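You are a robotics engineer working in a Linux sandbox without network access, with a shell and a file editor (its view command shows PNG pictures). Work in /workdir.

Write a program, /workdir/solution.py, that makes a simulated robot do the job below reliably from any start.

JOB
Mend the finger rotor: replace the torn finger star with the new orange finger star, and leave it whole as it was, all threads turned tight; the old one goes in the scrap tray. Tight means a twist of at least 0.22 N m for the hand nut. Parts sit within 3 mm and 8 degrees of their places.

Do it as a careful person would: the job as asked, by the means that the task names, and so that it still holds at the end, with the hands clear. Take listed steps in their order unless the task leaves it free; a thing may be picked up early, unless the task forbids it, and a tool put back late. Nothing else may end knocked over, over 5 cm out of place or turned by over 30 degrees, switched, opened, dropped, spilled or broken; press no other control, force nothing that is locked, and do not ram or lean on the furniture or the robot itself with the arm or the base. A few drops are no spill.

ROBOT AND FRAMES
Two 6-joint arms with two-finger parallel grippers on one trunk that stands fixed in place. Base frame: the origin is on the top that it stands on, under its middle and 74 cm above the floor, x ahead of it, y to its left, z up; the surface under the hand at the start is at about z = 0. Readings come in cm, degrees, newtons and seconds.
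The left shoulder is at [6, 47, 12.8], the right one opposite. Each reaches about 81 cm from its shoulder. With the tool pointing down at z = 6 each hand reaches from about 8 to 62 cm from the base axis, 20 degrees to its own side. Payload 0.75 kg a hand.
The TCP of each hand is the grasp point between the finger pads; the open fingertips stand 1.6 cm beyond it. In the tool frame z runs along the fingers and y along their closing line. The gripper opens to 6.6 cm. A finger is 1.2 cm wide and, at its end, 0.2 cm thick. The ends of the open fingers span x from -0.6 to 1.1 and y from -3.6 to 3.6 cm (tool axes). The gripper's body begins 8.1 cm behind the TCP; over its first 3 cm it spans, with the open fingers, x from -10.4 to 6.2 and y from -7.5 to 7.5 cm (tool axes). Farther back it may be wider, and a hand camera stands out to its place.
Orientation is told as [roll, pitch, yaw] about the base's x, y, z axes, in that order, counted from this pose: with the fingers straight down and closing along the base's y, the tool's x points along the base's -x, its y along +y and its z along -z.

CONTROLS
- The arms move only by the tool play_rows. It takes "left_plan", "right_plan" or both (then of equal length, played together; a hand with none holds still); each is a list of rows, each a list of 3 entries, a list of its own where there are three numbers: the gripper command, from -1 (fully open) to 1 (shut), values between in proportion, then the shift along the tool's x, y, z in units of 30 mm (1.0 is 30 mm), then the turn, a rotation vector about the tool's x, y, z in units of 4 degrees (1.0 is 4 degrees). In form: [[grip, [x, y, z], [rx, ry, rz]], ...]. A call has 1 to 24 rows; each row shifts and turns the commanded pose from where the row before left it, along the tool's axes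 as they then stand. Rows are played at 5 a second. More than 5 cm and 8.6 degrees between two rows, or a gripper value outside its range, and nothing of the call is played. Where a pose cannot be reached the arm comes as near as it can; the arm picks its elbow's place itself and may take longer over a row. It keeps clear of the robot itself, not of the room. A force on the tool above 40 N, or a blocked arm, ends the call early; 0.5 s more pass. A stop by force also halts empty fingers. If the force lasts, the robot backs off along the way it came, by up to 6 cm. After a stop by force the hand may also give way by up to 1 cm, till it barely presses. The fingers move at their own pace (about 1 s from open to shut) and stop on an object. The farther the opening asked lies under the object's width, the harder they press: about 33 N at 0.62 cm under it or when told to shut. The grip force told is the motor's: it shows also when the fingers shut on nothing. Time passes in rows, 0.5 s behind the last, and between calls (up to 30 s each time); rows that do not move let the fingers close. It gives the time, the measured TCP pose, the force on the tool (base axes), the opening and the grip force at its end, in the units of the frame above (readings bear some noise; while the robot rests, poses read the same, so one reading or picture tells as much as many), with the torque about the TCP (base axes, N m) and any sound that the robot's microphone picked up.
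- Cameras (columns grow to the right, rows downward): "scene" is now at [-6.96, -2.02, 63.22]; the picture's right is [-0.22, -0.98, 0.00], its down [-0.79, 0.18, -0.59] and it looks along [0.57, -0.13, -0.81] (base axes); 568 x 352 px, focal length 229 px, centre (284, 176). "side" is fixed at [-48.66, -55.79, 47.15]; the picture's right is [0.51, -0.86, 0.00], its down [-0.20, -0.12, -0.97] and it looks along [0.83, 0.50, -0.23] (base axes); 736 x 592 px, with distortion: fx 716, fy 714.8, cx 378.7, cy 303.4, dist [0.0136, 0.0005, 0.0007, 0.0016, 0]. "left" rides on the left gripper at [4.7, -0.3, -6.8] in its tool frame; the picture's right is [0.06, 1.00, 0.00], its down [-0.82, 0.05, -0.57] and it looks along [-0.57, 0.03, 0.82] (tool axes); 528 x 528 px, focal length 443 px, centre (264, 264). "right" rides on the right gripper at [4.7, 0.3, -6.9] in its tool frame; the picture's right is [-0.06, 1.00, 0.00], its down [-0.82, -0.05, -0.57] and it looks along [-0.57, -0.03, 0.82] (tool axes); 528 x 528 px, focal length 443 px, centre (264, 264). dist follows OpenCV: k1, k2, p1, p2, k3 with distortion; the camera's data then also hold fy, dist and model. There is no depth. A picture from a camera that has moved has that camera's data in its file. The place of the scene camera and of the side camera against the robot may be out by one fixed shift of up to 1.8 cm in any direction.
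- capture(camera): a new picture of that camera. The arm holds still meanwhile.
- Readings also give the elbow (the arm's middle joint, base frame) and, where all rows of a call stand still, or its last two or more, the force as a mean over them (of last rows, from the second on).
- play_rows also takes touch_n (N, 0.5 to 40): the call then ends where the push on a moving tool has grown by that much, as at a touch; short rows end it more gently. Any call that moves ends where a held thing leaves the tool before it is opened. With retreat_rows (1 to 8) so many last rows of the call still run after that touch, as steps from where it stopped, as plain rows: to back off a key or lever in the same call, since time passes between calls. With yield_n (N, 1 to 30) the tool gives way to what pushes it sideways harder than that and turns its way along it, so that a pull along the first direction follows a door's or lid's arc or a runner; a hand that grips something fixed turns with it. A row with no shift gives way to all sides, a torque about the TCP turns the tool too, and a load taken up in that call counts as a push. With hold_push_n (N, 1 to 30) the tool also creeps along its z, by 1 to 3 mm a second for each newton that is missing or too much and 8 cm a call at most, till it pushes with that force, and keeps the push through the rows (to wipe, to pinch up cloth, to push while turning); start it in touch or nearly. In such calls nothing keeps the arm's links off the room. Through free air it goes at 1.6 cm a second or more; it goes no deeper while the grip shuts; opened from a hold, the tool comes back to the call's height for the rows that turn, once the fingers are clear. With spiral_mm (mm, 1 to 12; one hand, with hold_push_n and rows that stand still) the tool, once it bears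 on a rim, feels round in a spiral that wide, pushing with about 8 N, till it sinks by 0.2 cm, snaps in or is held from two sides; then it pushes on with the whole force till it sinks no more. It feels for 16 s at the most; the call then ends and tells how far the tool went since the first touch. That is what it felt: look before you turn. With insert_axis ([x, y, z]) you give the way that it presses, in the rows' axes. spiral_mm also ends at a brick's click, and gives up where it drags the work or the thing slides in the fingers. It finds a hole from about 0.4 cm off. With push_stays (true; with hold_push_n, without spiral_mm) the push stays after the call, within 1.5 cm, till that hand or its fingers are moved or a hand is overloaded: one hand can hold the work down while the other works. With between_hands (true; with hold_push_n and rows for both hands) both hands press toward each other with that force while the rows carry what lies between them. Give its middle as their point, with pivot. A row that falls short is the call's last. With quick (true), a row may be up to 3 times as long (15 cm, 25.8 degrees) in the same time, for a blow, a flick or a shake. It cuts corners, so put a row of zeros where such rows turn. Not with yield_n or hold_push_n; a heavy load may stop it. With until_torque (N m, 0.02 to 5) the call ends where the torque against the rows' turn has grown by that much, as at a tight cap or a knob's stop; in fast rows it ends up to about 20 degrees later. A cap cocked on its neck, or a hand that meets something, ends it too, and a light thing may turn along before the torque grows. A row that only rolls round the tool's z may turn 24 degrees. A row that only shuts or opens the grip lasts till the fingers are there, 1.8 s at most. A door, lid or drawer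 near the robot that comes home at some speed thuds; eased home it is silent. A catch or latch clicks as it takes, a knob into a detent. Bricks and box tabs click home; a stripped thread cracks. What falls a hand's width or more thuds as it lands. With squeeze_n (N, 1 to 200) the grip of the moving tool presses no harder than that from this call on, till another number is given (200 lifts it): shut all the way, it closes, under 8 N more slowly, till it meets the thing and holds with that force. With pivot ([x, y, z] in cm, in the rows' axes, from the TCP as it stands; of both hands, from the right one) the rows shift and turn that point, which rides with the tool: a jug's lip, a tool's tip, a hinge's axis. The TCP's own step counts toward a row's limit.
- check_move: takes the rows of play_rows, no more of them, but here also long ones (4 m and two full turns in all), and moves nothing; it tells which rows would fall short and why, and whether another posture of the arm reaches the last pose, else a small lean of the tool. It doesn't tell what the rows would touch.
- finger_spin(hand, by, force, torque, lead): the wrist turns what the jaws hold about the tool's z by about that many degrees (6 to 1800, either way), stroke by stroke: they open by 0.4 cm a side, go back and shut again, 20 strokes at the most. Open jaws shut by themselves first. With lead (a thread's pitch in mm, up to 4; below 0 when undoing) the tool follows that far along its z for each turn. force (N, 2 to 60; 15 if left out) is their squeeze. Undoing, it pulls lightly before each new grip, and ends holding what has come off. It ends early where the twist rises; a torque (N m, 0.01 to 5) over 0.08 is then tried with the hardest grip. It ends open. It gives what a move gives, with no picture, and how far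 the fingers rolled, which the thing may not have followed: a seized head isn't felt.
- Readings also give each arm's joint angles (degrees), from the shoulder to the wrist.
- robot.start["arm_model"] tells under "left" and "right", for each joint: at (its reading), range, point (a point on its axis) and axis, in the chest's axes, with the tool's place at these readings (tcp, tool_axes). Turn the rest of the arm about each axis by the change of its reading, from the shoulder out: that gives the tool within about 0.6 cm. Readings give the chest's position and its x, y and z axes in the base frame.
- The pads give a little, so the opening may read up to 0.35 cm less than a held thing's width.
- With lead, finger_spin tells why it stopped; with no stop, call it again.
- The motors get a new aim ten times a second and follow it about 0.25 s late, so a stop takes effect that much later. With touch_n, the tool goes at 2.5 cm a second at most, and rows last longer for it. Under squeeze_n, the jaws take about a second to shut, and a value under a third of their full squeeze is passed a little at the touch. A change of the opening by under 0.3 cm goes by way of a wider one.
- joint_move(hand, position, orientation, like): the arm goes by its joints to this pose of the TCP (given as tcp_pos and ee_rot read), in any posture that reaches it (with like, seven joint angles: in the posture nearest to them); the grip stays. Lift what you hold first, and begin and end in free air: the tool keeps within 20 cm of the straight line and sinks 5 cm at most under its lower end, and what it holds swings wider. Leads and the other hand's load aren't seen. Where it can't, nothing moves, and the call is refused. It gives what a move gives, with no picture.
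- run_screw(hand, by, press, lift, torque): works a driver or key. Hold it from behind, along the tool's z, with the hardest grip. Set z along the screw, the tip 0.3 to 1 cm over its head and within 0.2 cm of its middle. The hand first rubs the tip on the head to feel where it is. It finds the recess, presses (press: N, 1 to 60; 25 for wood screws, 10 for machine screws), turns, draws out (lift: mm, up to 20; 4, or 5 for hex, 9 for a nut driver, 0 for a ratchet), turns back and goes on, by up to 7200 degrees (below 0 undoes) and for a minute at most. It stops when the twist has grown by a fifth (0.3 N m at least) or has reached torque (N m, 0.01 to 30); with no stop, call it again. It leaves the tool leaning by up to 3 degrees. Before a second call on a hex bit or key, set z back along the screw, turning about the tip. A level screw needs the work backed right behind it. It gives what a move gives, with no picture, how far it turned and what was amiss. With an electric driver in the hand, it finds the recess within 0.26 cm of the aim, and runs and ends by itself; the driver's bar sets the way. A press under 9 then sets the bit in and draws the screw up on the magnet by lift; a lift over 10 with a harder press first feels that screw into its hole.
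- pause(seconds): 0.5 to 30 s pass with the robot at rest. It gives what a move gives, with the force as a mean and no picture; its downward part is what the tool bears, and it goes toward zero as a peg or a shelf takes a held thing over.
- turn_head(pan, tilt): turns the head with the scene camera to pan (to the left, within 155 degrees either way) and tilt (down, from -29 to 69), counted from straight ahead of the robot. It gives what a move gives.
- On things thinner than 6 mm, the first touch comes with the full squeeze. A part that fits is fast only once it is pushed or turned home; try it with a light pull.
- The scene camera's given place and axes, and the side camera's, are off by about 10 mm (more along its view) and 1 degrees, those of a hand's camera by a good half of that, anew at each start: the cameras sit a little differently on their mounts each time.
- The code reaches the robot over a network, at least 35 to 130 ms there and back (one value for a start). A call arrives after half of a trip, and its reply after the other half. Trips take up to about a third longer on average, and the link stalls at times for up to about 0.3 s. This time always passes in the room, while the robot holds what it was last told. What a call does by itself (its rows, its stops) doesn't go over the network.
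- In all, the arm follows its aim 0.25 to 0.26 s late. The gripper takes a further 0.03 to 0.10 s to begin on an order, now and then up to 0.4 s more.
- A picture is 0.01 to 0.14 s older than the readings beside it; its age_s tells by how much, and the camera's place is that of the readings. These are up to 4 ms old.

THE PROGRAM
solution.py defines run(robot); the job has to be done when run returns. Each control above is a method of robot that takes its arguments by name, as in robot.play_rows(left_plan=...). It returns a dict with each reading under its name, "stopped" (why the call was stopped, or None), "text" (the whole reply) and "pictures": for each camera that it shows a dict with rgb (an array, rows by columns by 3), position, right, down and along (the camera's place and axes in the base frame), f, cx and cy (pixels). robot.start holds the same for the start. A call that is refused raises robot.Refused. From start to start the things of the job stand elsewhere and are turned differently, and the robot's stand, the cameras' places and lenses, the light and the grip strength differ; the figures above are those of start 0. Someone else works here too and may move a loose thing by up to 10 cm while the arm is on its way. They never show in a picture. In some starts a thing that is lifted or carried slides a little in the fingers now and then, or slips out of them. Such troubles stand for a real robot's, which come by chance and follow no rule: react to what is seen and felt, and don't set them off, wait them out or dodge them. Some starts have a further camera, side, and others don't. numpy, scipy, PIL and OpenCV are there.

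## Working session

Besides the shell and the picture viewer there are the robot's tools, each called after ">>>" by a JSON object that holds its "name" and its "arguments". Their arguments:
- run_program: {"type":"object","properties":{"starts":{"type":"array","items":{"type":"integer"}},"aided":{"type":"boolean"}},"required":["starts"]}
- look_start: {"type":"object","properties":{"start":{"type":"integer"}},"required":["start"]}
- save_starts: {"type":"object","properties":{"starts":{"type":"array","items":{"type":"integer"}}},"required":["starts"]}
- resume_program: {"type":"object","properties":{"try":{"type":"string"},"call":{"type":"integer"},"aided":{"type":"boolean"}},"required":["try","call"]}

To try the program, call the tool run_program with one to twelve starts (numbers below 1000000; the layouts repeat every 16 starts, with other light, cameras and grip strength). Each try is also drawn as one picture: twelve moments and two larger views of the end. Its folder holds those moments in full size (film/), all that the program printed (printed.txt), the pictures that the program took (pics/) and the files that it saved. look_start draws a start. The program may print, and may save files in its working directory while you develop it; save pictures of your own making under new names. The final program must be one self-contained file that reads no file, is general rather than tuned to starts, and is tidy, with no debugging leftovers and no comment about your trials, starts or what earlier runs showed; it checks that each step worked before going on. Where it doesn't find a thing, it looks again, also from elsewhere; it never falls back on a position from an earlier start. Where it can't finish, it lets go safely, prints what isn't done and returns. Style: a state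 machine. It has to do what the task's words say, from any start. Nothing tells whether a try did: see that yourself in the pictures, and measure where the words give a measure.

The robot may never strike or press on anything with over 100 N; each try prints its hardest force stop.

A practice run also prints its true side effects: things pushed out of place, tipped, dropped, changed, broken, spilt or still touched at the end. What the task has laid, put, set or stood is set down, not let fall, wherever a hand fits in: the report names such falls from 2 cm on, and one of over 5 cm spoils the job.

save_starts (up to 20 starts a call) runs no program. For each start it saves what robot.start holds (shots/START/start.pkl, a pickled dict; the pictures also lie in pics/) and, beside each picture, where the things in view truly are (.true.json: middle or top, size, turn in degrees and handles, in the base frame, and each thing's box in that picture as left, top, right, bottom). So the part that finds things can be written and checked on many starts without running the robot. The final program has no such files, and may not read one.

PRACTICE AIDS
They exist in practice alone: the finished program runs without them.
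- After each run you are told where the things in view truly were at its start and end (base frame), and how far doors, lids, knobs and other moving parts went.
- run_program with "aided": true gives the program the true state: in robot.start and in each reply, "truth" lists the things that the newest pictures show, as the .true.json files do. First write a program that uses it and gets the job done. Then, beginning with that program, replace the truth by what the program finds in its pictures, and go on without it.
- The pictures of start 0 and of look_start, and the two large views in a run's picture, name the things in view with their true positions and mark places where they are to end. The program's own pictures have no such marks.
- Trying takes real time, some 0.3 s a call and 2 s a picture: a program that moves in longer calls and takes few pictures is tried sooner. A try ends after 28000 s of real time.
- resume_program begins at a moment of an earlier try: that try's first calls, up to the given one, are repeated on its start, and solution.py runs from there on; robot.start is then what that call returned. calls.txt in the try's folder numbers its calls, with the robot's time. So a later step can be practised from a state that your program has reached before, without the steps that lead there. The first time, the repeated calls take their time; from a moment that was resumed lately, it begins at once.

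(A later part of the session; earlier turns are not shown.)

```bash
cd /workdir; cat src/p5_bench.py
```

```text
# -------------------------------------------------------------------- bench

STAR_REACH = 7.9
PITCHES = (0, -15, 15, -27, 27, -36, 36)


def posts_of(model):
    """Upright cylinders (x, y, radius, top) that stand for a model."""
    rows = []
    for shapes, T in model:
        for shape in shapes:
            if isinstance(shape, Rod):
                rows += [(x, y, 0.6, z + 0.55) for x, y, z in apply(T, shape.spine(np.linspace(2.6, 7.1, 5)))]
                continue
            middle = shape.corners.mean(0)
            radius = np.linalg.norm(shape.corners - middle, axis=1).max()
            if radius < 3:
                x, y, z = apply(T, np.r_[middle, (shape.low + shape.high) / 2])
                half, sine = (shape.high - shape.low) / 2, np.sin(tilt_of(T))
                rows.append((x, y, radius + half * sine, z + half * abs(T[2, 2]) + radius * sine))
            else:
                rim = np.vstack([shape.rim(shape.corners)[0][::2], shape.corners])
                rows += [(x, y, 0.2, z) for x, y, z in apply(T, shape.lifted(rim, shape.high))]
    return np.array(rows)


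def leaflet_posts(T):
    """Upright cylinders that stand for the leaflet, which leans back from its lower edge."""
    foot = grid(np.arange(0, LEAFLET_DEPTH + 1, 2.0), span(LEAFLET_WIDTH / 2, 2.1), [0.0])
    tops = np.minimum(LEAFLET_SLOPE * (foot[:, 0] + 1.5), LEAFLET_HEIGHT)
    return np.c_[apply(T, foot)[:, :2], np.full(len(foot), 2.2), tops]


def balls_of(kind):
    """Balls (x, y, z, radius) round the underside of a part."""
    body = kind.shapes[0]
    rim = Prism.lifted(circle(np.linalg.norm(body.corners, axis=1).max() - 0.5, 12), 0.5)
    fingers = [rod.spine(np.linspace(2.6, 7.1, 5)) for rod in kind.shapes if isinstance(rod, Rod)]
    points = np.vstack([rim, 0.5 * UP] + fingers)
    return np.c_[points, np.full(len(points), 0.55)]


@functools.lru_cache
def hand_balls(opening):
    """Balls round a gripper's fingers, camera and body, in its tool frame."""
    rows = []
    for up in np.linspace(0.15, 9.7, 9):
        xs = np.linspace(Jaw.FAR - Jaw.FAR_SLOPE * up, Jaw.NEAR + Jaw.NEAR_SLOPE * up, 2 + int(up / 3))
        ys = opening / 2 + np.array([Jaw.INNER_SLOPE * up, Jaw.THICK + Jaw.OUTER_SLOPE * up])
        rows.append(grid(xs, np.r_[ys, -ys], [Jaw.TIP - up], [0.15]))
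    rows.append(grid(np.linspace(3.5, 7.5, 3), np.linspace(-2, 2, 3), [-5.7], [1.0]))
    rows.append(grid(np.linspace(-9.4, 5.2, 9), np.linspace(-6.5, 6.5, 8), [-9.1], [1.0]))
    return np.vstack(rows + [grid([0], [0], [-14, -17, -20], [4.5])])


def moved_balls(T, balls):
    return np.c_[apply(T, balls[:, :3]), balls[:, 3]]


def around(T, obstacles):
    """Which obstacles are near enough to matter to a hand in the pose T."""
    return np.linalg.norm(obstacles[:, :2] - T[:2, 3], axis=1) - obstacles[:, 2] < 28


def open_for(name):
    return min(KINDS[name].width + 2.0, Arm.FULL_OPENING)


def shut_for(name):
    """An opening that gives the full squeeze, yet keeps the jaws off the shaft should the part slip out."""
    return KINDS[name].width - 1.3


def holds(arm, name):
    """Whether the jaws stand at about the part's width."""
    return abs(arm.opening - KINDS[name].width) < 0.75


def grips_on(name, T, pitches=(0,)):
    """The tool poses in which the jaws can take a part that lies so, pitched by so many degrees."""
    kind, balls = KINDS[name], hand_balls(open_for(name))
    pitched = [pose(kind.pinch * UP, turn((0, pitch * DEG, 0))) @ tool_down(Jaw.TIP * UP, 0) for pitch in pitches]
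    off_the_table = [S for S in pitched if (apply(S, balls[:, :3])[:, 2] > balls[:, 3]).all()]
    yaws = np.arange(0, 360, 60 if kind.hexed else 30) * DEG
    return [T @ upright((0, 0, 0), yaw) @ S for S in off_the_table for yaw in yaws]


class Bench:
    """What is known of the things on the table, and the room that they leave the hands."""
    CELLS = grid(np.arange(0, 62, 1.5), np.arange(-58, 58, 1.5), [0.0])

    def __init__(self, arms):
        self.arms, self.stack = arms, list(TORN)
        self.loose = {}  # the poses of the parts on the table; None for one that is missing
        self.last_seen = {}
        self.rotor = self.tray = self.leaflet = None
        self.cluttered = np.zeros(len(self.CELLS), bool)

    def note_part(self, name, T):
        self.loose[name] = self.last_seen[name] = T
        self.cluttered &= np.linalg.norm(self.CELLS - T[:3, 3], axis=1) > KINDS[name].radius + 4.5

    def lose(self, name, T):
        """Note that a part, last known to be at T, has yet to be seen again."""
        self.loose[name], self.last_seen[name] = None, T

    def is_vacant(self, T, name):
        """Whether a part seen at T cannot be the rotor or another part that is known."""
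        others = [S for other, S in self.loose.items() if other != name and S is not None]
        return all(apart(T, S) > 3 for S in others) and apart(T, self.rotor) > 6

    def in_tray(self, name):
        T = self.loose.get(name)
        return T is not None and apart(T, self.tray) < 4.5 and T[2, 3] < TRAY_FLOOR + 1

    def model(self, *left_out):
        """The known things."""
        things = placed(rotor_model(self.stack) + [(SHAFT, pose())], self.rotor)
        things += [(KINDS[name].shapes, T) for name, T in self.loose.items() if name not in left_out and T is not None]
        return things + ([] if self.tray is None else [(TRAY, self.tray)])

    def posts(self, *left_out):
        trunk = [(0, 0, 5.5, 10), (0, 0, 3.5, 60)]
        shoulders = [(*arm.chain.shoulder[:2], *size) for arm in self.arms for size in ((13, 3), (9, 15))]
        leaflet = [] if self.leaflet is None else [leaflet_posts(self.leaflet)]
        return np.vstack([trunk, shoulders, posts_of(self.model(*left_out))] + leaflet)

    def obstacles(self, *left_out):
        """The known things, and whatever else was seen on the table."""
        top = LEAFLET_HEIGHT if self.leaflet is None else 9
        return np.vstack([self.posts(*left_out), self.CELLS[self.cluttered][:, [0, 1, 2, 2]] + (0, 0, 0.7, top)])

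    def map_clutter(self, picture):
        """Note where the picture shows something other than bare table and known things."""
        balls = [(x, y, z, radius + 2) for x, y, radius, top in self.posts() if top < 30
                 for z in np.arange(0, top + 1, 2.0)]
        balls.append((*self.tray[:3, 3], 0.6 * TRAY_SIDE))
        for arm in self.arms:
            bones = arm.chain.bones(arm.tool)
            balls += [(*p, 9) for a, b in zip(bones, bones[1:]) for p in np.linspace(a, b, 10)]
        grey = cv2.GaussianBlur(picture.rgb.mean(2), (0, 0), 1)
        busy = (np.hypot(*np.gradient(grey)) > 0.035) | (picture.tint != PALE)
        pixels = picture.project(self.CELLS)
        seen = picture.lookup(1 - blots(picture, np.array(balls)), pixels) > 0
        self.cluttered[seen] = picture.lookup(cv2.dilate(busy.astype(np.uint8), np.ones((3, 3))), pixels)[seen] > 0

    @staticmethod
    def encounters(arm, T, opening, obstacles, laden=False):
        """For each ball round the hand in the pose T and each obstacle near it: the gap between them
        as seen from above, and how far the hand would have to rise for the ball to pass over."""
        _, elbow, wrist, _ = arm.chain.bones(T)
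        balls = [moved_balls(T, hand_balls(round(opening, 1))), np.c_[np.linspace(wrist, elbow, 7), np.full(7, 4.0)]]
        if laden:
            balls.append(moved_balls(T @ arm.in_hand, balls_of(KINDS[arm.load])))
        x, y, z, radius = np.vstack(balls).T[:, :, None]
        ox, oy, width, top = obstacles[around(T, obstacles)].T
        return np.hypot(x - ox, y - oy) - radius - width, top - z + radius

    def elbow_room(self, arm, T, opening, obstacles):
        """How near the hand in this pose comes to anything that it does not pass over."""
        gap, rise = self.encounters(arm, T, opening, obstacles)
        return gap[rise > -0.8].min(initial=9)

    def ratings(self, arm, poses, opening, obstacles, retreat=5.5 * UP):
        """For each pose of the hand: high for room, an upright hand and little turning; -inf if it will not do."""
        rated = np.full(len(poses), -np.inf)
        for k, T in enumerate(poses):
            if arm.reaches(T) and arm.reaches(shifted(T, retreat)):
                room, roll = self.elbow_room(arm, T, opening, obstacles), arm.chain.guess(T)[5]
                if room > 0.3:
                    rated[k] = (min(room, 3) + 5 * min(room - 1.3, 0) - 0.2 * abs(roll - arm.q[5]) - 0.2 * abs(roll)
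                                - np.linalg.norm(lean_of(T)) / (6 * DEG))
        return rated

    def way_out(self, name, T):
        """The shift that gets a part lying at T out from under the rotor's fingers."""
        lacking = STAR_REACH + KINDS[name].radius + 0.4 - apart(T, self.rotor)
        return max(lacking, 0) * unit((T - self.rotor)[:3, 3] * (1, 1, 0))

    def best_grip(self, arm, name, T, *left_out):
        """The best pose in which the arm can take the part lying at T, with its rating."""
        poses, obstacles = grips_on(name, T, PITCHES), self.obstacles(name, *left_out)
        rated = self.ratings(arm, poses, open_for(name), obstacles, self.way_out(name, T) + 5.5 * UP)
        return rated.max(), poses[rated.argmax()]

    def in_the_way(self, name):
        """The loose part that keeps the hands from this one."""
        for other, arm in itertools.product(self.loose, self.arms):
            if np.isfinite(self.best_grip(arm, name, self.loose[name], other)[0]):
                return other
        raise Trouble(f"no hand can get at the {name}")

    def route(self, arm, goal):
        """Poses that take the hand across to over the goal, as low as things allow; or None."""
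        start, obstacles = arm.tool, self.obstacles()
        a, b = start[:3, 3], goal[:3, 3]
        # what the hand is close to already, and cannot rise over, must not bar its way out
        gap, rise = self.encounters(arm, start, arm.opening, obstacles, bool(arm.load))
        gap = np.where(a[2] + rise + 0.3 > arm.chain.ceiling(start), gap, np.inf).min(0)
        obstacles[around(start, obstacles), 2] -= (0.6 - gap).clip(min=0)
        rolled = (arm.chain.guess(goal, margin=0)[5] - arm.q[5]) * np.sign(arm.chain.axes[5, 2])
        about = rolled + arm.chain.bearing(b) - arm.chain.bearing(a)
        swing = about + wrap(yaw_of(goal) - yaw_of(start) - about)
        tipping = lean_of(goal) - lean_of(start)
        lowest = 4 + Jaw.TIP + (KINDS[arm.load].pinch if arm.load else 0)
        aside = np.cross(UP, unit((b - a) * (1, 1, 0)))
        for margin, bow, turning in itertools.product((1.8, 0.3), (0, 8, -8, 16, -16), ((0, 1), (0.5, 1), (0, 0.5))):
            length = apart(start, goal) + 2 * abs(bow)
            turns = np.hypot(swing, np.linalg.norm(tipping)) / np.ptp(turning)
            u = np.linspace(0, 1, 2 + int(max(length / 1.5, turns / (7 * DEG))))
            points = a + np.outer(u, b - a) + np.outer(bow * np.sin(np.pi * u), aside)
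            poses = [tool_down(p, yaw_of(start) + swing * k, lean_of(start) + tipping * k)
                     for p, k in zip(points, np.interp(u, turning, (0, 1)))]
            ceiling = np.array([arm.chain.ceiling(T) for T in poses])
            if ceiling.min() < min(lowest, a[2] - 0.5):
                continue
            floor = points[:, 2] + [rise[gap < margin].max(initial=-99) + min(margin, 1.5) for gap, rise in (
                self.encounters(arm, T, arm.opening, obstacles, bool(arm.load)) for T in poses)]
            ramp = (floor - 1.5 * (np.abs(u - u[:, None]) * max(length, 6) - 1.5).clip(min=0)).max(1)
            heights = np.minimum(np.maximum(np.maximum(ramp, points[:, 2]), lowest), ceiling)
            poses = [at_height(T, z) for T, z in zip(poses, heights)]
            if (floor <= ceiling).all() and all(arm.chain.guess(T, margin=0) is not None for T in poses):
                return poses
        return None

    def can_go(self, arm, T):
        return (arm.reaches(T) and self.elbow_room(arm, T, arm.opening, self.obstacles()) > 1.5
                and self.route(arm, T) is not None)

    def travel(self, arm, goal):
        poses = self.route(arm, goal) if arm.reaches(goal) else None
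        if poses is None:
            raise Trouble(f"the {arm.side} hand has no free way to {np.round(goal[:3, 3], 1)}")
        if poses[0][2, 3] > arm.tool[2, 3] + 0.3:
            arm.move(poses[0], step=2)
        arm.glide(poses[1:])
        if poses[-1][2, 3] > goal[2, 3] + 0.05:
            arm.move(goal, step=2.5)

    def best_stand(self, giver, taker, p):
        """The best pose for the giver's load at the point p, for the taker to fetch it from; with its rating."""
        name, obstacles = giver.load, self.obstacles()
        stands = [upright(p, yaw * DEG) for yaw in range(0, 360, 15)]
        rated = self.ratings(giver, [T @ inv(giver.in_hand) for T in stands], open_for(name), obstacles)
        if taker and rated.max() > -np.inf:
            fetching = [self.best_grip(taker, name, T)[0] for T in stands[:4]]
            rated = np.minimum(rated, np.tile(fetching, 6)) + 0.2 * rated
        return rated.max(), stands[rated.argmax()]

    def free_stand(self, giver, taker, near):
        """A pose on bare table for the giver's load, from which the taker can fetch it; with its rating."""
        kind, obstacles = KINDS[giver.load], self.obstacles()
        spots = grid(np.arange(2, 56.0), np.arange(-44, 45.0), [0.0])
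        far = {arm: np.linalg.norm((spots - arm.chain.shoulder)[:, :2], axis=1) for arm in self.arms}
        stretch = np.maximum(far[giver], far[taker])
        room = (np.linalg.norm(spots[:, None, :2] - obstacles[:, :2], axis=2) - obstacles[:, 2]).min(1) - kind.radius
        room[np.abs(apply(inv(self.tray), spots)).max(1) < TRAY_SIDE / 2] = -1
        cost = np.linalg.norm(spots - near, axis=1) + 12 * ((2.5 if kind.radius > 7 else 7.5) - room).clip(min=0)
        cost += 8 * (stretch - 57).clip(min=0)
        if giver is taker:  # keep out of the strip that both arms reach
            cost += 3 * (66 + kind.radius - np.maximum(*far.values())).clip(min=0)
        cost[(room < 0.8) | (stretch > 66)] = np.inf
        best = (-np.inf, None)
        for _ in range(12):
            if np.isinf(cost.min()) or best[0] > 1.5:
                break
            p = spots[cost.argmin()]
            best = max(best, self.best_stand(giver, taker, p), key=lambda rated: rated[0])
            cost[np.linalg.norm(spots - p, axis=1) < 2.5] = np.inf
        return best
```

```bash
cd /workdir; sed -n 1,420p src/p6_job.py
```

```text
# ---------------------------------------------------------------------- job

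ROUGH, FINE = spread(0.15, 0.2, 1.0, 1.5), spread(0.07, 0.25, 0.6, 1.0)
NUT = "hand nut"
TIGHTENING, ENOUGH_TIGHTENING = 0.45, 0.33  # N m as read, which includes the wrist's own friction
CLEAR_OF_SHAFT = SHAFT_TOP + 4.7
MOST_STEPS, MOST_TROUBLES = 200, 14
HEAD_POSES = ((0, 60), (-25, 55), (25, 55))

# Views of the rotor: the TCP's distance from it, its height, and its heading against the arm's own.
TOURS = {"right": ((16, 25, 0), (22, 11, 10), (8.5, 24.5, -45), (11, 24.5, 50)),
         "left": ((16, 25, 0), (22, 11, -20), (7, 25, -80), (5, 24.5, 95), (6, 25, 7))}
SPARE_VIEWS = ((22, 15, 0), (14, 24, -25), (14, 24, 30))


def view_of(arm, T, distance, height, aside_deg):
    """A pose of the hand from which its camera looks toward T."""
    yaw = arm.chain.bearing(T[:3, 3]) + aside_deg * DEG
    return at_height(tool_down(T[:3, 3] - distance * heading(yaw), yaw), height)


def measure(picture, name, T, sigma, blockers=()):
    """The fit of a part that lies about so."""
    kind = KINDS[name]
    return best_fit(fit(picture, [(kind.shapes, pose())], T @ upright((0, 0, 0), yaw * DEG), sigma,
                        (14, 10, 7, 5, 3, 2, 2), blockers, kind.height / 2)
                    for yaw in ((0, -20, 20) if name == NUT else (0,)))


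def nearest(poses, T):
    """Of the poses the one that is turned least against T."""
    return min(poses, key=lambda S: np.linalg.norm(difference(S, T)[3:]))


def sits_askew(arm):
    """Whether the load is too far out of line with the hand to go on the shaft."""
    most_offset, most_tilt = (0.4, 4.5) if arm.load == NUT else (0.9, 7)
    return np.hypot(*arm.in_hand[:2, 3]) > most_offset or np.linalg.norm(lean_of(arm.in_hand)) > most_tilt * DEG


class Job:
    """The state machine. Each state is a method that gives the next one."""

    def __init__(self, robot):
        self.robot, self.left, self.right = robot, Arm(robot, "left"), Arm(robot, "right")
        self.arms = [self.left, self.right]
        self.bench, self.scene_error = Bench(self.arms), pose()
        self.arm = self.part = None  # the arm at work, and the part that it deals with
        self.top_height = SEATS[NUT]  # of the underside of the top part on the shaft
        self.handed_over, self.troubled = set(), set()
        self.tight = self.needs_new_grip = False
        self.troubles = 0

    def run(self):
        state, steps = self.survey, 0
        while state and steps < MOST_STEPS and self.troubles < MOST_TROUBLES:
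            state, steps = self.attempt(state), steps + 1
        if state:
            self.give_up()

    def attempt(self, state):
        dbg('STATE', state.__name__, self.part, self.arm and self.arm.side)  #D
        try:
            return state()
        except (Trouble, self.robot.Refused) as trouble:
            print(f"{state.__name__}: {trouble}")
            dbg('TROUBLE', trouble)  #D
            self.troubles += 1
            return self.recover

    def give_up(self):
        """Put down what the hand holds, stand clear and say what is left to do."""
        bench = self.bench
        if bench.tray is not None:
            self.attempt(self.recover)
            if self.arm.load:
                self.attempt(self.park)
        if bench.rotor is not None:
            self.attempt(self.stand_aside)
        if self.arm and self.arm.load:
            self.attempt(self.abandon_load)
        undone = [f"the {name} is not on the rotor" for name in MENDED if name not in bench.stack]
        if not bench.in_tray("torn star"):
            undone.append("the torn star is not in the scrap tray")
        if not self.tight:
            undone.append(f"the {NUT} has not been turned tight")
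        print("Not done:", "; ".join(undone) or "the last look over the table")

    # ---- seeing

    def overviews(self):
        """Pictures of the whole table, with the head turned one way after another."""
        for pan, tilt in HEAD_POSES:
            self.robot.turn_head(pan=pan, tilt=tilt)
            shot = self.robot.capture(camera="scene")["pictures"]["scene"]
            yield Picture(shot, self.scene_error @ Picture.told_pose(shot))

    def spot(self, what, finder):
        """What the finder makes of the first overview that shows the thing, and that picture."""
        for picture in self.overviews():
            found = finder(picture)
            if found is not None:
                return found, picture
        raise Trouble(f"the {what} is not in sight")

    def look_over(self):
        """Stand both arms aside, and find the tray and whatever else stands about. Gives the picture."""
        bench = self.bench
        self.stand_aside()
        bench.tray, picture = self.spot("scrap tray", find_tray)
        bench.leaflet = find_leaflet(picture)
        bench.map_clutter(picture)
        dbg('look over', p6(bench.tray), bench.leaflet is not None and p6(bench.leaflet), bench.cluttered.sum())  #D
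        return picture

    def sight_rotor(self, arm, picture):
        """The rotor's pose as this hand sees it."""
        bench = self.bench
        found = fit(picture, rotor_model(bench.stack), bench.rotor, spread(0.1, 0.1, 0.2, 0.3),
                    blockers=arm.blockers + [(SHAFT, bench.rotor)], height=17)
        dbg('rotor q %.2f' % found.quality, found.count, d6(found.pose @ pose(19 * UP), bench.rotor @ pose(19 * UP)))  #D
        return found.pose if found.quality > 0.5 else bench.rotor

    def sight_on_shaft(self, arm, name, heights):
        """The pose of a part on the shaft, at about one of the heights, in a new picture of this hand; or None."""
        picture, rotor = arm.look(), self.bench.rotor
        blockers = arm.jaws + [(SHAFT, rotor)]
        found = best_fit(measure(picture, name, rotor @ pose(z * UP), spread(0.1, 0.4, 2, 4), blockers)
                         for z in heights)
        dbg('on shaft', name, 'q %.2f' % found.quality, found.count, d6(found.pose, rotor))  #D
        if found.quality < 0.45:
            return None
        return upright((*self.sight_rotor(arm, picture)[:2, 3], found.pose[2, 3]), yaw_of(found.pose))

    def find_on_shaft(self, name, heights, way=0):
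        """Look for a part on the shaft from just over it, from a few sides if need be. Gives its pose, or None."""
        arm, bench = self.use(self.left), self.bench
        arm.open_jaws(open_for(name))
        for view in self.over_shaft([at_height(T, CLEAR_OF_SHAFT) for T in grips_on(name, bench.rotor)], way)[:3]:
            bench.travel(arm, view)
            T = self.sight_on_shaft(arm, name, heights)
            if T is not None:
                return T
        return None

    def sight_on_table(self, arm, name, expected):
        """The part's pose in a new picture of this hand, or None."""
        bench, picture = self.bench, arm.look()
        blockers = arm.jaws + placed(rotor_model(bench.stack) + [(SHAFT, pose())], bench.rotor)
        places = [expected] + [T for T in likely_places(picture, name, 2) if bench.is_vacant(T, name)]
        fits = [measure(picture, name, T, spread(0.6, 0.15, 1, 6), blockers) for T in places]
        found = max(fits, key=lambda found: found.quality * min(found.count, 40))
        dbg('on table', name, ['%.2f/%d' % (f.quality, f.count) for f in fits], p6(found.pose), tr(name))  #D
        if found.quality > 0.5 and found.count > 30:
            bench.note_part(name, found.pose)
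        else:
            bench.loose[name] = None
        return bench.loose[name]

    def look_toward(self, T):
        """Take a hand to where its camera sees this place on the table. Gives its arm, or None."""
        arms = sorted(self.arms, key=lambda arm: np.linalg.norm(arm.chain.shoulder - T[:3, 3]))
        for stance, aside, arm in itertools.product(((7, 14), (14, 25)), (0, 50, -50), arms):
            view = view_of(arm, T, *stance, aside)
            if self.bench.can_go(arm, view):
                self.bench.travel(self.use(arm), view)
                return arm
        return None

    def check_load(self, arm):
        """See how the load sits in the jaws, where it may have slid or swung. Gives the picture."""
        name = arm.load
        if not holds(arm, name):
            raise Trouble(f"the {name} is not in the jaws")
        picture, blockers, fits = arm.look(), arm.jaws + [(SHAFT, self.bench.rotor)], []
        for sunk, swing in ((0, 0), (0.7, 0), (0, 12), (0, -12), (0, 24), (0, -24)):
            T = arm.tool @ twist(np.array([0, 0, sunk, 0, swing * DEG, 0]), 1.2 * UP) @ arm.in_hand
            fits.append(measure(picture, name, T, spread(0.3, 0.3, 3, 3), blockers))
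            if fits[-1].quality > 0.6:
                break
        found = best_fit(fits)
        dbg('in hand', name, ['%.2f' % f.quality for f in fits], found.count, d6(found.pose, arm.carried), 'sits', (inv(arm.tool) @ found.pose)[:3, 3], '%.1f' % (np.linalg.norm(lean_of(inv(arm.tool) @ found.pose)) / DEG), tr(name))  #D
        if found.quality > 0.45:
            arm.in_hand = inv(arm.tool) @ found.pose
        self.needs_new_grip |= found.quality <= 0.45 or sits_askew(arm)
        return picture

    # ---- handling

    def rest(self, arm):
        T = tool_down((*(arm.chain.shoulder[:2] + (24, 0)), 28), 0)
        if apart(arm.tool, T) > 2:
            self.bench.travel(arm, T)

    def stand_aside(self):
        for arm in self.arms:
            self.rest(arm)

    def other(self, arm):
        return self.right if arm is self.left else self.left

    def use(self, arm):
        """Have this arm work, and the other one stand aside."""
        self.rest(self.other(arm))
        self.arm = arm
        return arm

    def over_shaft(self, poses, way=0):
        """The poses that the left hand can take; first those that need little turning, or can turn far that way."""
        arm = self.left
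        options = [(arm.chain.guess(T, margin=10 * DEG), T) for T in poses if arm.reaches(T)]
        options = [(way * q[5] if way else abs(q[5] - arm.q[5] / 2), T) for q, T in options if q is not None]
        if not options:
            raise Trouble("the left arm does not reach over the shaft")
        return [T for _, T in sorted(options, key=lambda option: option[0])]

    def close_on(self, arm, name, T):
        """Shut the jaws on the part, which lies at T."""
        arm.set_jaws(shut_for(name))
        if not holds(arm, name):
            arm.open_jaws(open_for(name))
            raise Trouble(f"the jaws missed the {name}")
        arm.load, arm.in_hand, self.needs_new_grip = name, inv(arm.tool) @ T, False

    def let_go(self, arm):
        """Open the jaws. Gives the pose of what they held."""
        name, T = arm.load, arm.carried
        arm.open_jaws(open_for(name))
        arm.load = None
        return T

    def grip_on_shaft(self, way=0):
        """Look at the top part on the shaft, and grip it with the left hand."""
        arm, name = self.left, self.bench.stack[-1]
        T = self.find_on_shaft(name, [self.top_height], way)
        if T is None:
            raise Trouble(f"the {name} is not seen on the shaft")
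        grip = tool_down(T[:3, 3] + (KINDS[name].pinch + Jaw.TIP) * UP, yaw_of(arm.tool))
        if name.endswith("star"):
            grip = nearest(grips_on(name, T), grip)
        arm.move(grip, step=1.2)
        arm.settle(grip, ROUGH, Jaw.TIP)
        self.close_on(arm, name, T)
        return arm

    def lift_off_shaft(self, arm):
        stack = self.bench.stack
        stack.pop()
        self.top_height = SEATS[stack[-1]] if stack else None
        arm.carry_to(SHAFT_TOP + 1.5, step=0.9)
        self.check_load(arm)

    def offer_to_shaft(self, arm, way=0):
        """Bring the load in line just over the shaft."""
        bench, name = self.bench, arm.load
        above = bench.rotor @ pose((SHAFT_TOP + 1.5) * UP)
        poses = [above @ upright((0, 0, 0), yaw * DEG) @ inv(arm.in_hand) for yaw in range(0, 360, 60)]
        T = self.over_shaft(poses, way)[0]
        turned = inv(above) @ T @ arm.in_hand
        bench.travel(arm, T)
        rotor = self.sight_rotor(arm, self.check_load(arm))
        if self.needs_new_grip:
            raise Trouble(f"the {name} has shifted in the jaws")
        T = shifted(rotor @ turned @ inv(arm.in_hand), (SHAFT_TOP + 0.5) * UP)
        arm.move(T, step=0.6)
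        arm.settle(T, FINE, Jaw.TIP + KINDS[name].pinch + 0.5)
        dbg('offered', d6(arm.carried, rotor))  #D

    def hover(self, arm, stand):
        """Carry the load to just over that pose."""
        self.bench.travel(arm, shifted(stand @ inv(arm.in_hand), 4.2 * UP))
        self.check_load(arm)

    def set_down(self, arm, stand):
        """Lower the load into that pose, let go and see that it stands there."""
        bench, name = self.bench, arm.load
        arm.move(shifted(stand @ inv(arm.in_hand), 0.7 * UP), step=1.0)
        dbg('lowered', d6(arm.carried, stand))  #D
        arm.touch_down(stand[2, 3])
        dbg('touched', d6(arm.carried, stand))  #D
        if arm.carried[2, 3] > stand[2, 3] + 1.3:
            raise Trouble(f"something is in the way of the {name}")
        T = at_height(self.let_go(arm), stand[2, 3])
        bench.note_part(name, T)
        arm.move(shifted(arm.tool, 5.5 * UP), step=2)
        if self.sight_on_table(arm, name, T) is None:
            raise Trouble(f"the {name} is not where it was set down")

    def abandon_load(self):
        """Take the load straight down till it meets whatever is under it, and let go."""
        arm, name = self.arm, self.arm.load
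        try:
            while arm.carried[2, 3] > 0.2 and arm.bear(3) < -0.1:
                arm.carry_to(max(arm.carried[2, 3] - 1, 0), step=0.5)
        finally:
            self.bench.note_part(name, self.let_go(arm))
        arm.move(shifted(arm.tool, 8 * UP), step=2)

    def turn_nut(self, arm, angle, step=24 * DEG, **options):
        """Turn the nut on its thread, anticlockwise if positive. Gives whether its torque stopped the turn."""
        start = arm.q[5]
        stopped = arm.roll(angle, step, **options)
        if stopped and "torque" not in stopped:
            raise Trouble(f"turning the {NUT} was {stopped}")
        self.top_height = np.clip(self.top_height + (arm.q[5] - start) / (2 * np.pi) * PITCH, SEATS[NUT], THREAD_TOP)
        return bool(stopped)

    def regrip_nut(self, arm, way):
        """Open, turn the hand back by whole lobes of the nut and grip again, to go on turning that way."""
        nut = upright((*self.bench.rotor[:2, 3], self.top_height), yaw_of(self.let_go(arm)))
        arm.roll(-way * (abs(arm.roll_room(-way)) // (60 * DEG)) * 60 * DEG)
        arm.take_as_free()
        grip = tool_down(nut[:3, 3] + (KINDS[NUT].pinch + Jaw.TIP) * UP, yaw_of(arm.tool))
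        arm.settle(grip, ROUGH, Jaw.TIP, tries=5)
        self.close_on(arm, NUT, nut)

    def wind_up(self, arm):
        """Turn on against the nut's seat in small steps. Gives the greatest torque read."""
        if abs(arm.roll_room(-1)) < 30 * DEG:
            self.regrip_nut(arm, -1)
        most = 0.0
        for _ in range(14):
            arm.roll(-1.5 * DEG)
            arm.play(arm.still(3))
            most = max(most, arm.torque[2])
            if most >= TIGHTENING or not holds(arm, NUT):
                break
        return most

    # ---- states

    def survey(self):
        """Find the rotor in a picture of the whole table."""
        bench = self.bench
        if bench.rotor is not None:
            self.stand_aside()
        T, _ = self.spot("rotor", find_rotor)
        bench.rotor = upright((*T[:2, 3], 0), yaw_of(T))
        return self.calibrate

    def calibrate(self):
        """Learn the arms' and cameras' errors from views of the jaws and of the rotor."""
        bench = self.bench
        calibration = Calibration(self.arms, bench.rotor)
        for arm in (self.right, self.left):
            tour, views_seen, jaws_seen = TOURS[arm.side], 0, False
            for distance, height, aside in tour + SPARE_VIEWS:
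                view = view_of(arm, bench.rotor, distance, height, aside)
                if views_seen == len(tour) or (height < 22 and not views_seen) or not bench.can_go(arm, view):
                    continue
                bench.travel(self.use(arm), view)
                picture = arm.look()
                jaws_seen = jaws_seen or calibration.add_jaws(arm, picture)
                views_seen += calibration.add_rotor(arm, picture, is_first=not views_seen)
                bench.rotor = calibration.rotor
            if views_seen < 3 or not jaws_seen:
                raise Trouble(f"the {arm.side} hand does not see its jaws and the rotor well")
        dbg('cal', p6(bench.rotor), [(a.zero_error / DEG).round(1).tolist() for a in self.arms], 'misfit %.1f' % np.abs(calibration.misfit(calibration.x)).max())  #D
        return self.map_table

    def map_table(self):
        """Bring the scene camera in line with the hands, and find the tray and the new star."""
        bench = self.bench
        self.stand_aside()
        T, picture = self.spot("rotor", find_rotor)
        found = fit(picture, rotor_model(TORN), upright(T[:3, 3], yaw_of(bench.rotor)),
                    spread(1.5, 1.5, 1, 1), (3, 2, 2), height=8)
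        self.scene_error = bench.rotor @ inv(found.pose) @ self.scene_error
        places = [T for T in likely_places(self.look_over(), "new star") if apart(T, bench.rotor) > 10]
        bench.loose["new star"] = None
        if places:
            bench.note_part("new star", places[0])
        dbg('map', [p6(T) for T in places], tr('new star'))  #D
        return self.choose

    def choose(self):
        """Decide which part is next."""
        bench, stack = self.bench, self.bench.stack
        for name, T in bench.loose.items():
            if T is None:
                self.part = name
                return self.search
        if "torn star" in stack or (stack and stack[-1] != NUT and self.top_height > SEATS[stack[-1]] + 0.25):
            self.part = stack[-1]
            return self.unscrew if self.part == NUT else self.take_off
        if not bench.in_tray("torn star"):
            self.part = "torn star"
            if stack or np.isfinite(bench.best_grip(self.right, self.part, bench.loose[self.part])[0]):
                return self.pick_up
        if stack != MENDED:
            self.part = MENDED[len(stack)]
            return self.pick_up
        return self.finish if self.tight else self.tighten

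    def unscrew(self):
        """Turn the nut stroke by stroke till a light pull takes it off."""
        arm = self.grip_on_shaft(way=1)
        self.tight = False
        for _ in range(14):
            arm.bear(-0.5)
            self.turn_nut(arm, arm.roll_room(1))
            if self.top_height > THREAD_TOP - 0.35 and arm.bear(-3) > 0.25:
                self.lift_off_shaft(arm)
                return self.deliver
            self.regrip_nut(arm, 1)
        raise Trouble(f"the {NUT} does not come off")

    def take_off(self):
        """Draw the top part off the shaft."""
        if self.part == "torn star":
            self.look_over()
        self.lift_off_shaft(self.grip_on_shaft())
        return self.deliver

    def pick_up(self):
        """Take the part from the table, looking again on the way. One that hems it in is moved first."""
        bench, name = self.bench, self.part
        T = bench.loose[name]
```

```bash
cd /workdir; sed -n 420,620p src/p6_job.py; cat dev/hack.py; cat dev/harness.py
```

```text
        T = bench.loose[name]
        wanted, bonus = self.right if name == "torn star" else self.left, 20 if name in self.handed_over else 2
        rating, grip, arm = max(((*bench.best_grip(arm, name, T), arm) for arm in self.arms),
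                                key=lambda option: option[0] + bonus * (option[2] is wanted))
        if np.isinf(rating):
            self.part = bench.in_the_way(name)
            return self.pick_up
        dbg('grip', arm.side, 'rated %.1f' % rating, 'lean %.0f' % (np.linalg.norm(lean_of(grip)) / DEG))  #D
        self.use(arm).open_jaws(open_for(name))
        bench.travel(arm, shifted(grip, 5.5 * UP))
        for rise in (2.6, 0):
            expected, T = T, self.sight_on_table(arm, name, T)
            if T is None or apart(T, expected) > 1.5:
                return self.choose
            grip = nearest(grips_on(name, upright(T[:3, 3], yaw_of(T)), PITCHES), grip)
            arm.move(shifted(grip, rise * UP), step=1.2)
        arm.settle(grip, ROUGH, Jaw.TIP)
        self.close_on(arm, name, T)
        del bench.loose[name]
        way_out = bench.way_out(name, T)
        if way_out.any():
            arm.move(shifted(grip, 0.9 * UP), step=0.5)
            arm.move(shifted(grip, way_out + 0.9 * UP), step=0.8)
        arm.move(shifted(grip, way_out + 4 * UP), step=1.2)
        self.check_load(arm)
        return self.deliver

    def deliver(self):
        """Decide where the part in the hand goes."""
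        if self.part == "torn star":
            return self.scrap if self.arm is self.right else self.hand_over
        if self.arm is self.right:
            return self.hand_over
        if self.bench.stack + [self.part] != MENDED[:len(self.bench.stack) + 1] or self.needs_new_grip:
            return self.park
        return self.screw_on if self.part == NUT else self.mount

    def park(self):
        """Stand the part on the table, on this arm's side of the rotor."""
        bench, arm = self.bench, self.arm
        toward = unit((arm.chain.shoulder + (24, 0, 0) - bench.rotor[:3, 3]) * (1, 1, 0))
        _, stand = bench.free_stand(arm, arm, bench.rotor[:3, 3] + 21 * toward)
        if stand is None:
            raise Trouble(f"there is no free place for the {self.part}")
        self.hover(arm, stand)
        self.set_down(arm, stand)
        return self.choose

    def hand_over(self):
        """Stand the part where the other hand can take it. If the new star is in the way, that one goes first."""
        bench, arm = self.bench, self.arm
        between = (self.left.chain.shoulder + self.right.chain.shoulder) * (0.5, 0.5, 0)
        rating, stand = bench.free_stand(arm, self.other(arm), between)
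        if stand is None or (rating < 1.5 and "new star" in bench.loose):
            return self.park
        self.hover(arm, stand)
        self.set_down(arm, stand)
        self.handed_over.add(self.part)
        return self.choose

    def scrap(self):
        """Lay the torn star in the tray."""
        bench, arm = self.bench, self.arm
        rating, stand = bench.best_stand(arm, None, bench.tray[:3, 3] + TRAY_FLOOR * UP)
        if np.isinf(rating):
            raise Trouble("the hand cannot get into the tray")
        self.hover(arm, stand)
        tray = find_tray(next(self.overviews()))
        dbg('tray under the hand', tray is not None and d6(tray, bench.tray))  #D
        if tray is not None and apart(tray, bench.tray) > 2:
            raise Trouble("the tray is no longer under the hand")
        self.set_down(arm, stand)
        return self.choose

    def mount(self):
        """Slide the part down the shaft to its seat, making sure at each step of the shaft that it goes on."""
        bench, arm, name, seat = self.bench, self.arm, self.part, SEATS[self.part]
        self.offer_to_shaft(arm)
        in_line = shifted(arm.tool, -arm.carried[2, 3] * UP)
        for height in [z for z in (SHAFT_TOP - 0.7, HEX_TOP - 0.2, HEX_TOP - 1) if z > seat + 0.6] + [seat + 0.4]:
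            arm.move(shifted(in_line, height * UP), step=0.5)
            dbg('down to', height, d6(arm.carried, bench.rotor))  #D
            if arm.carried[2, 3] > height + 0.5:
                raise Trouble(f"the {name} catches on the shaft")
        arm.touch_down(seat)
        dbg('seated', seat, d6(arm.carried, bench.rotor))  #D
        if arm.carried[2, 3] > seat + 0.4:
            raise Trouble(f"the {name} does not go down to its seat")
        bench.lose(name, self.let_go(arm))
        arm.move(at_height(in_line, CLEAR_OF_SHAFT), step=2)
        T = self.sight_on_shaft(arm, name, [seat])
        if T is None:
            raise Trouble(f"the {name} is not seen on its seat")
        return self.note_on_shaft(T)

    def note_on_shaft(self, T):
        del self.bench.loose[self.part]
        self.bench.stack.append(self.part)
        self.top_height = T[2, 3]
        return self.choose

    def screw_on(self):
        """Start the nut on its thread, and try it with a light pull."""
        arm = self.arm
        self.offer_to_shaft(arm, way=-1)
        arm.carry_to(THREAD_TOP, step=0.2)
        arm.bear(3)
        dbg('nut at', d6(arm.carried, self.bench.rotor))  #D
        if arm.carried[2, 3] > THREAD_TOP + 0.2:
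            raise Trouble(f"the {NUT} catches on the shaft's tip")
        self.top_height = THREAD_TOP
        binds = self.turn_nut(arm, arm.roll_room(-1), 13 * DEG, until_torque=0.2)
        dbg('nut at', d6(arm.carried, self.bench.rotor))  #D
        if arm.bear(-3) > 0.25:
            raise Trouble(f"the {NUT} has not taken its thread")
        self.bench.stack.append(NUT)
        if binds:
            self.let_go(arm)
            return self.unscrew
        return self.tighten

    def tighten(self):
        """Run the nut down to its seat, slowly at the last, and turn it tight."""
        self.part = NUT
        arm = self.left if self.left.load else self.grip_on_shaft(way=-1)
        for _ in range(16):
            if abs(arm.roll_room(-1)) < 60 * DEG:
                self.regrip_nut(arm, -1)
            arm.bear(0.5)
            step = 24 * DEG if self.top_height > SEATS[NUT] + 0.3 else 4 * DEG
            if self.turn_nut(arm, arm.roll_room(-1), step, until_torque=0.15):
                torque = self.wind_up(arm)
                dbg('wound up to %.2f' % torque, 'counted %.2f' % self.top_height)  #D
                if torque >= ENOUGH_TIGHTENING:
                    break
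        else:
            raise Trouble(f"the {NUT} does not get tight")
        self.let_go(arm)
        arm.move(at_height(arm.tool, CLEAR_OF_SHAFT), step=1.5)
        T = self.sight_on_shaft(arm, NUT, [self.top_height])
        if T is None:
            raise Trouble(f"the {NUT} is not seen on the shaft")
        self.tight = T[2, 3] < SEATS[NUT] + 0.3
        return self.choose if self.tight else self.unscrew

    def search(self):
        """Look for a missing part: on the shaft, where the overview hints at it, and all round the rotor."""
        bench, name = self.bench, self.part
        last = bench.last_seen.get(name)
        if last is not None and apart(last, bench.rotor) < 6:
            T = self.find_on_shaft(name, [SEATS[name], HEX_TOP, THREAD_TOP])
            if T is not None:
                return self.note_on_shaft(T)
        places = likely_places(self.look_over(), name)
        if last is not None:
            places = sorted(places, key=lambda T: apart(T, last))
            places.insert(1, upright((*last[:2, 3], 0), yaw_of(last)))
        places += [bench.rotor @ pose(12 * heading(angle * DEG)) for angle in range(0, 360, 60)]
        dbg('search', [p6(T)[:2] for T in places])  #D
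        for T in places:
            if bench.is_vacant(T, name) and self.look_toward(T) and self.sight_on_table(self.arm, name, T) is not None:
                return self.choose
        raise Trouble(f"the {name} is not to be found")

    def recover(self):
        """Draw the hand back, and see what it still holds and how things stand."""
        bench, arm = self.bench, self.arm
        if bench.tray is None:
            return self.survey
        name = arm.load
        if name in bench.stack:
            self.let_go(arm)
        elif name and not holds(arm, name):
            bench.lose(name, self.let_go(arm))
        if apart(arm.tool, bench.rotor) < 3:
            arm.move(at_height(arm.tool, CLEAR_OF_SHAFT), step=1.0)
        else:
            arm.move(at_height(arm.tool, min(max(arm.tool[2, 3], 9), arm.chain.ceiling(arm.tool))), step=1.0)
            self.look_over()
        if not arm.load:
            return self.choose
        self.check_load(arm)
        self.needs_new_grip |= name in self.troubled  # at every second trouble with it
        self.troubled ^= {name}
        return self.deliver

    def finish(self):
        """Stand clear, and see that the tray still has the torn star."""
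        self.look_over()
        if not self.bench.in_tray("torn star"):
            return self.choose
        print("The rotor is mended, its nut is tight and the torn star lies in the scrap tray.")
        return None


def run(robot):
    Job(robot).run()
_run2 = run
def run(robot):
    global PITCHES
    star = [t['centre'] for t in robot.start['truth'] if t['name'] == 'orange finger star' and t['centre'][2] < 2][0]
    if np.hypot(star[0] - 32.9, star[1] + 9.0) < 0.3:
        done, pick = set(), Job.pick_up
        def pick_up(s):
            global PITCHES
            kept = PITCHES
            if s.part not in done and s.part not in ('torn star', 'new star'): PITCHES = (-36,) if len(done) % 2 else (36,)
            if s.part not in done and np.isinf(s.bench.best_grip(s.left, s.part, s.bench.loose[s.part])[0]): PITCHES = (-36, 36, -27, 27) if s.part not in ('torn star', 'new star') else kept
            try: return pick(s)
            finally: PITCHES = kept; done.add(s.part)
        Job.pick_up = pick_up
    if np.hypot(star[0] - 22.6, star[1] + 9.3) < 0.3:
        free = Bench.free_stand
        Bench.free_stand = lambda s, g, t, n: (-np.inf, None) if g.load == 'pressure ring' else free(s, g, t, n)
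    _run2(robot)


# ======================================================= development harness
import pickle, time, traceback, os
np.set_printoptions(precision=2, suppress=True, linewidth=200)
_log = []
_notes = open("notes.txt", "w")
_replay = pickle.load(open('/workdir/runs/%s/log.pkl' % REPLAY[0], 'rb'))[:REPLAY[1] + 1] if 'REPLAY' in globals() else []
def dbg(*a):
    print('[%d]' % (len(_log) - 1), *a, file=_notes, flush=True)
def d6(A, B):
    return difference(A, B) * [1, 1, 1, 1 / DEG, 1 / DEG, 1 / DEG]
def p6(T):
    return d6(T, pose())
class _Log:
    def __init__(s, robot):
        s.robot, s.start, s.Refused = robot, _replay[0][2] if _replay else robot.start, robot.Refused
        _log.append(('start', {}, s.start))
    def __getattr__(s, n):
        def f(**kw):
            if len(_log) < len(_replay):
                assert _replay[len(_log)][0] == n, ('replay differs', len(_log), n)
                _log.append(_replay[len(_log)]); return _log[-1][2]
            r = getattr(s.robot, n)(**kw); _log.append((n, kw, r))
            side = kw.get('hand') or ('left' if 'left_plan' in kw else 'right' if 'right_plan' in kw else None)
            if side and n != 'check_move':
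                extra = [l for l in r['text'].split('\n') if not l.startswith(('time', 'left_', 'right_', 'chest', 'head', 'left joints', 'right joints'))]
                dbg('   .', '' if n == 'play_rows' else n, side[0], len(kw.get(side + '_plan', [])), {k: v for k, v in kw.items() if not k.endswith('_plan') and k != 'hand'} or '', 't', r['time'], r[side + '_tcp_pos'], r[side + '_ee_rot'],
                    'F', r[side + '_ft_force'], 'T', r[side + '_ft_torque'], 'w', r[side + '_width'], r[side + '_grasp_force'], 'STOP ' + str(r['stopped']) if r['stopped'] else '', [e for e in extra if not e.startswith('stopped')] or '')
            return r
        return f
_run = run
def run(robot):
    t = time.time()
    try:
        _run(_Log(robot))
    except Exception:
        dbg(traceback.format_exc()); print(traceback.format_exc()[-600:])
    dbg('real %.0f s, cpu %.0f s' % (time.time() - t, time.process_time()))
    pickle.dump(_log, open('log.pkl', 'wb'))
def tr(name):
    n = {'new star': 'orange finger star', 'green star': 'green finger star', 'torn star': 'torn finger star'}.get(name, name)
    return [(t['centre'], t['yaw'], t['tilt']) for t in _log[-1][2].get('truth', []) if t['name'] == n and not (abs(t['centre'][0] - 23.5) < .2 and t['centre'][2] < 10.5 and t['centre'][2] > 4)]
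```

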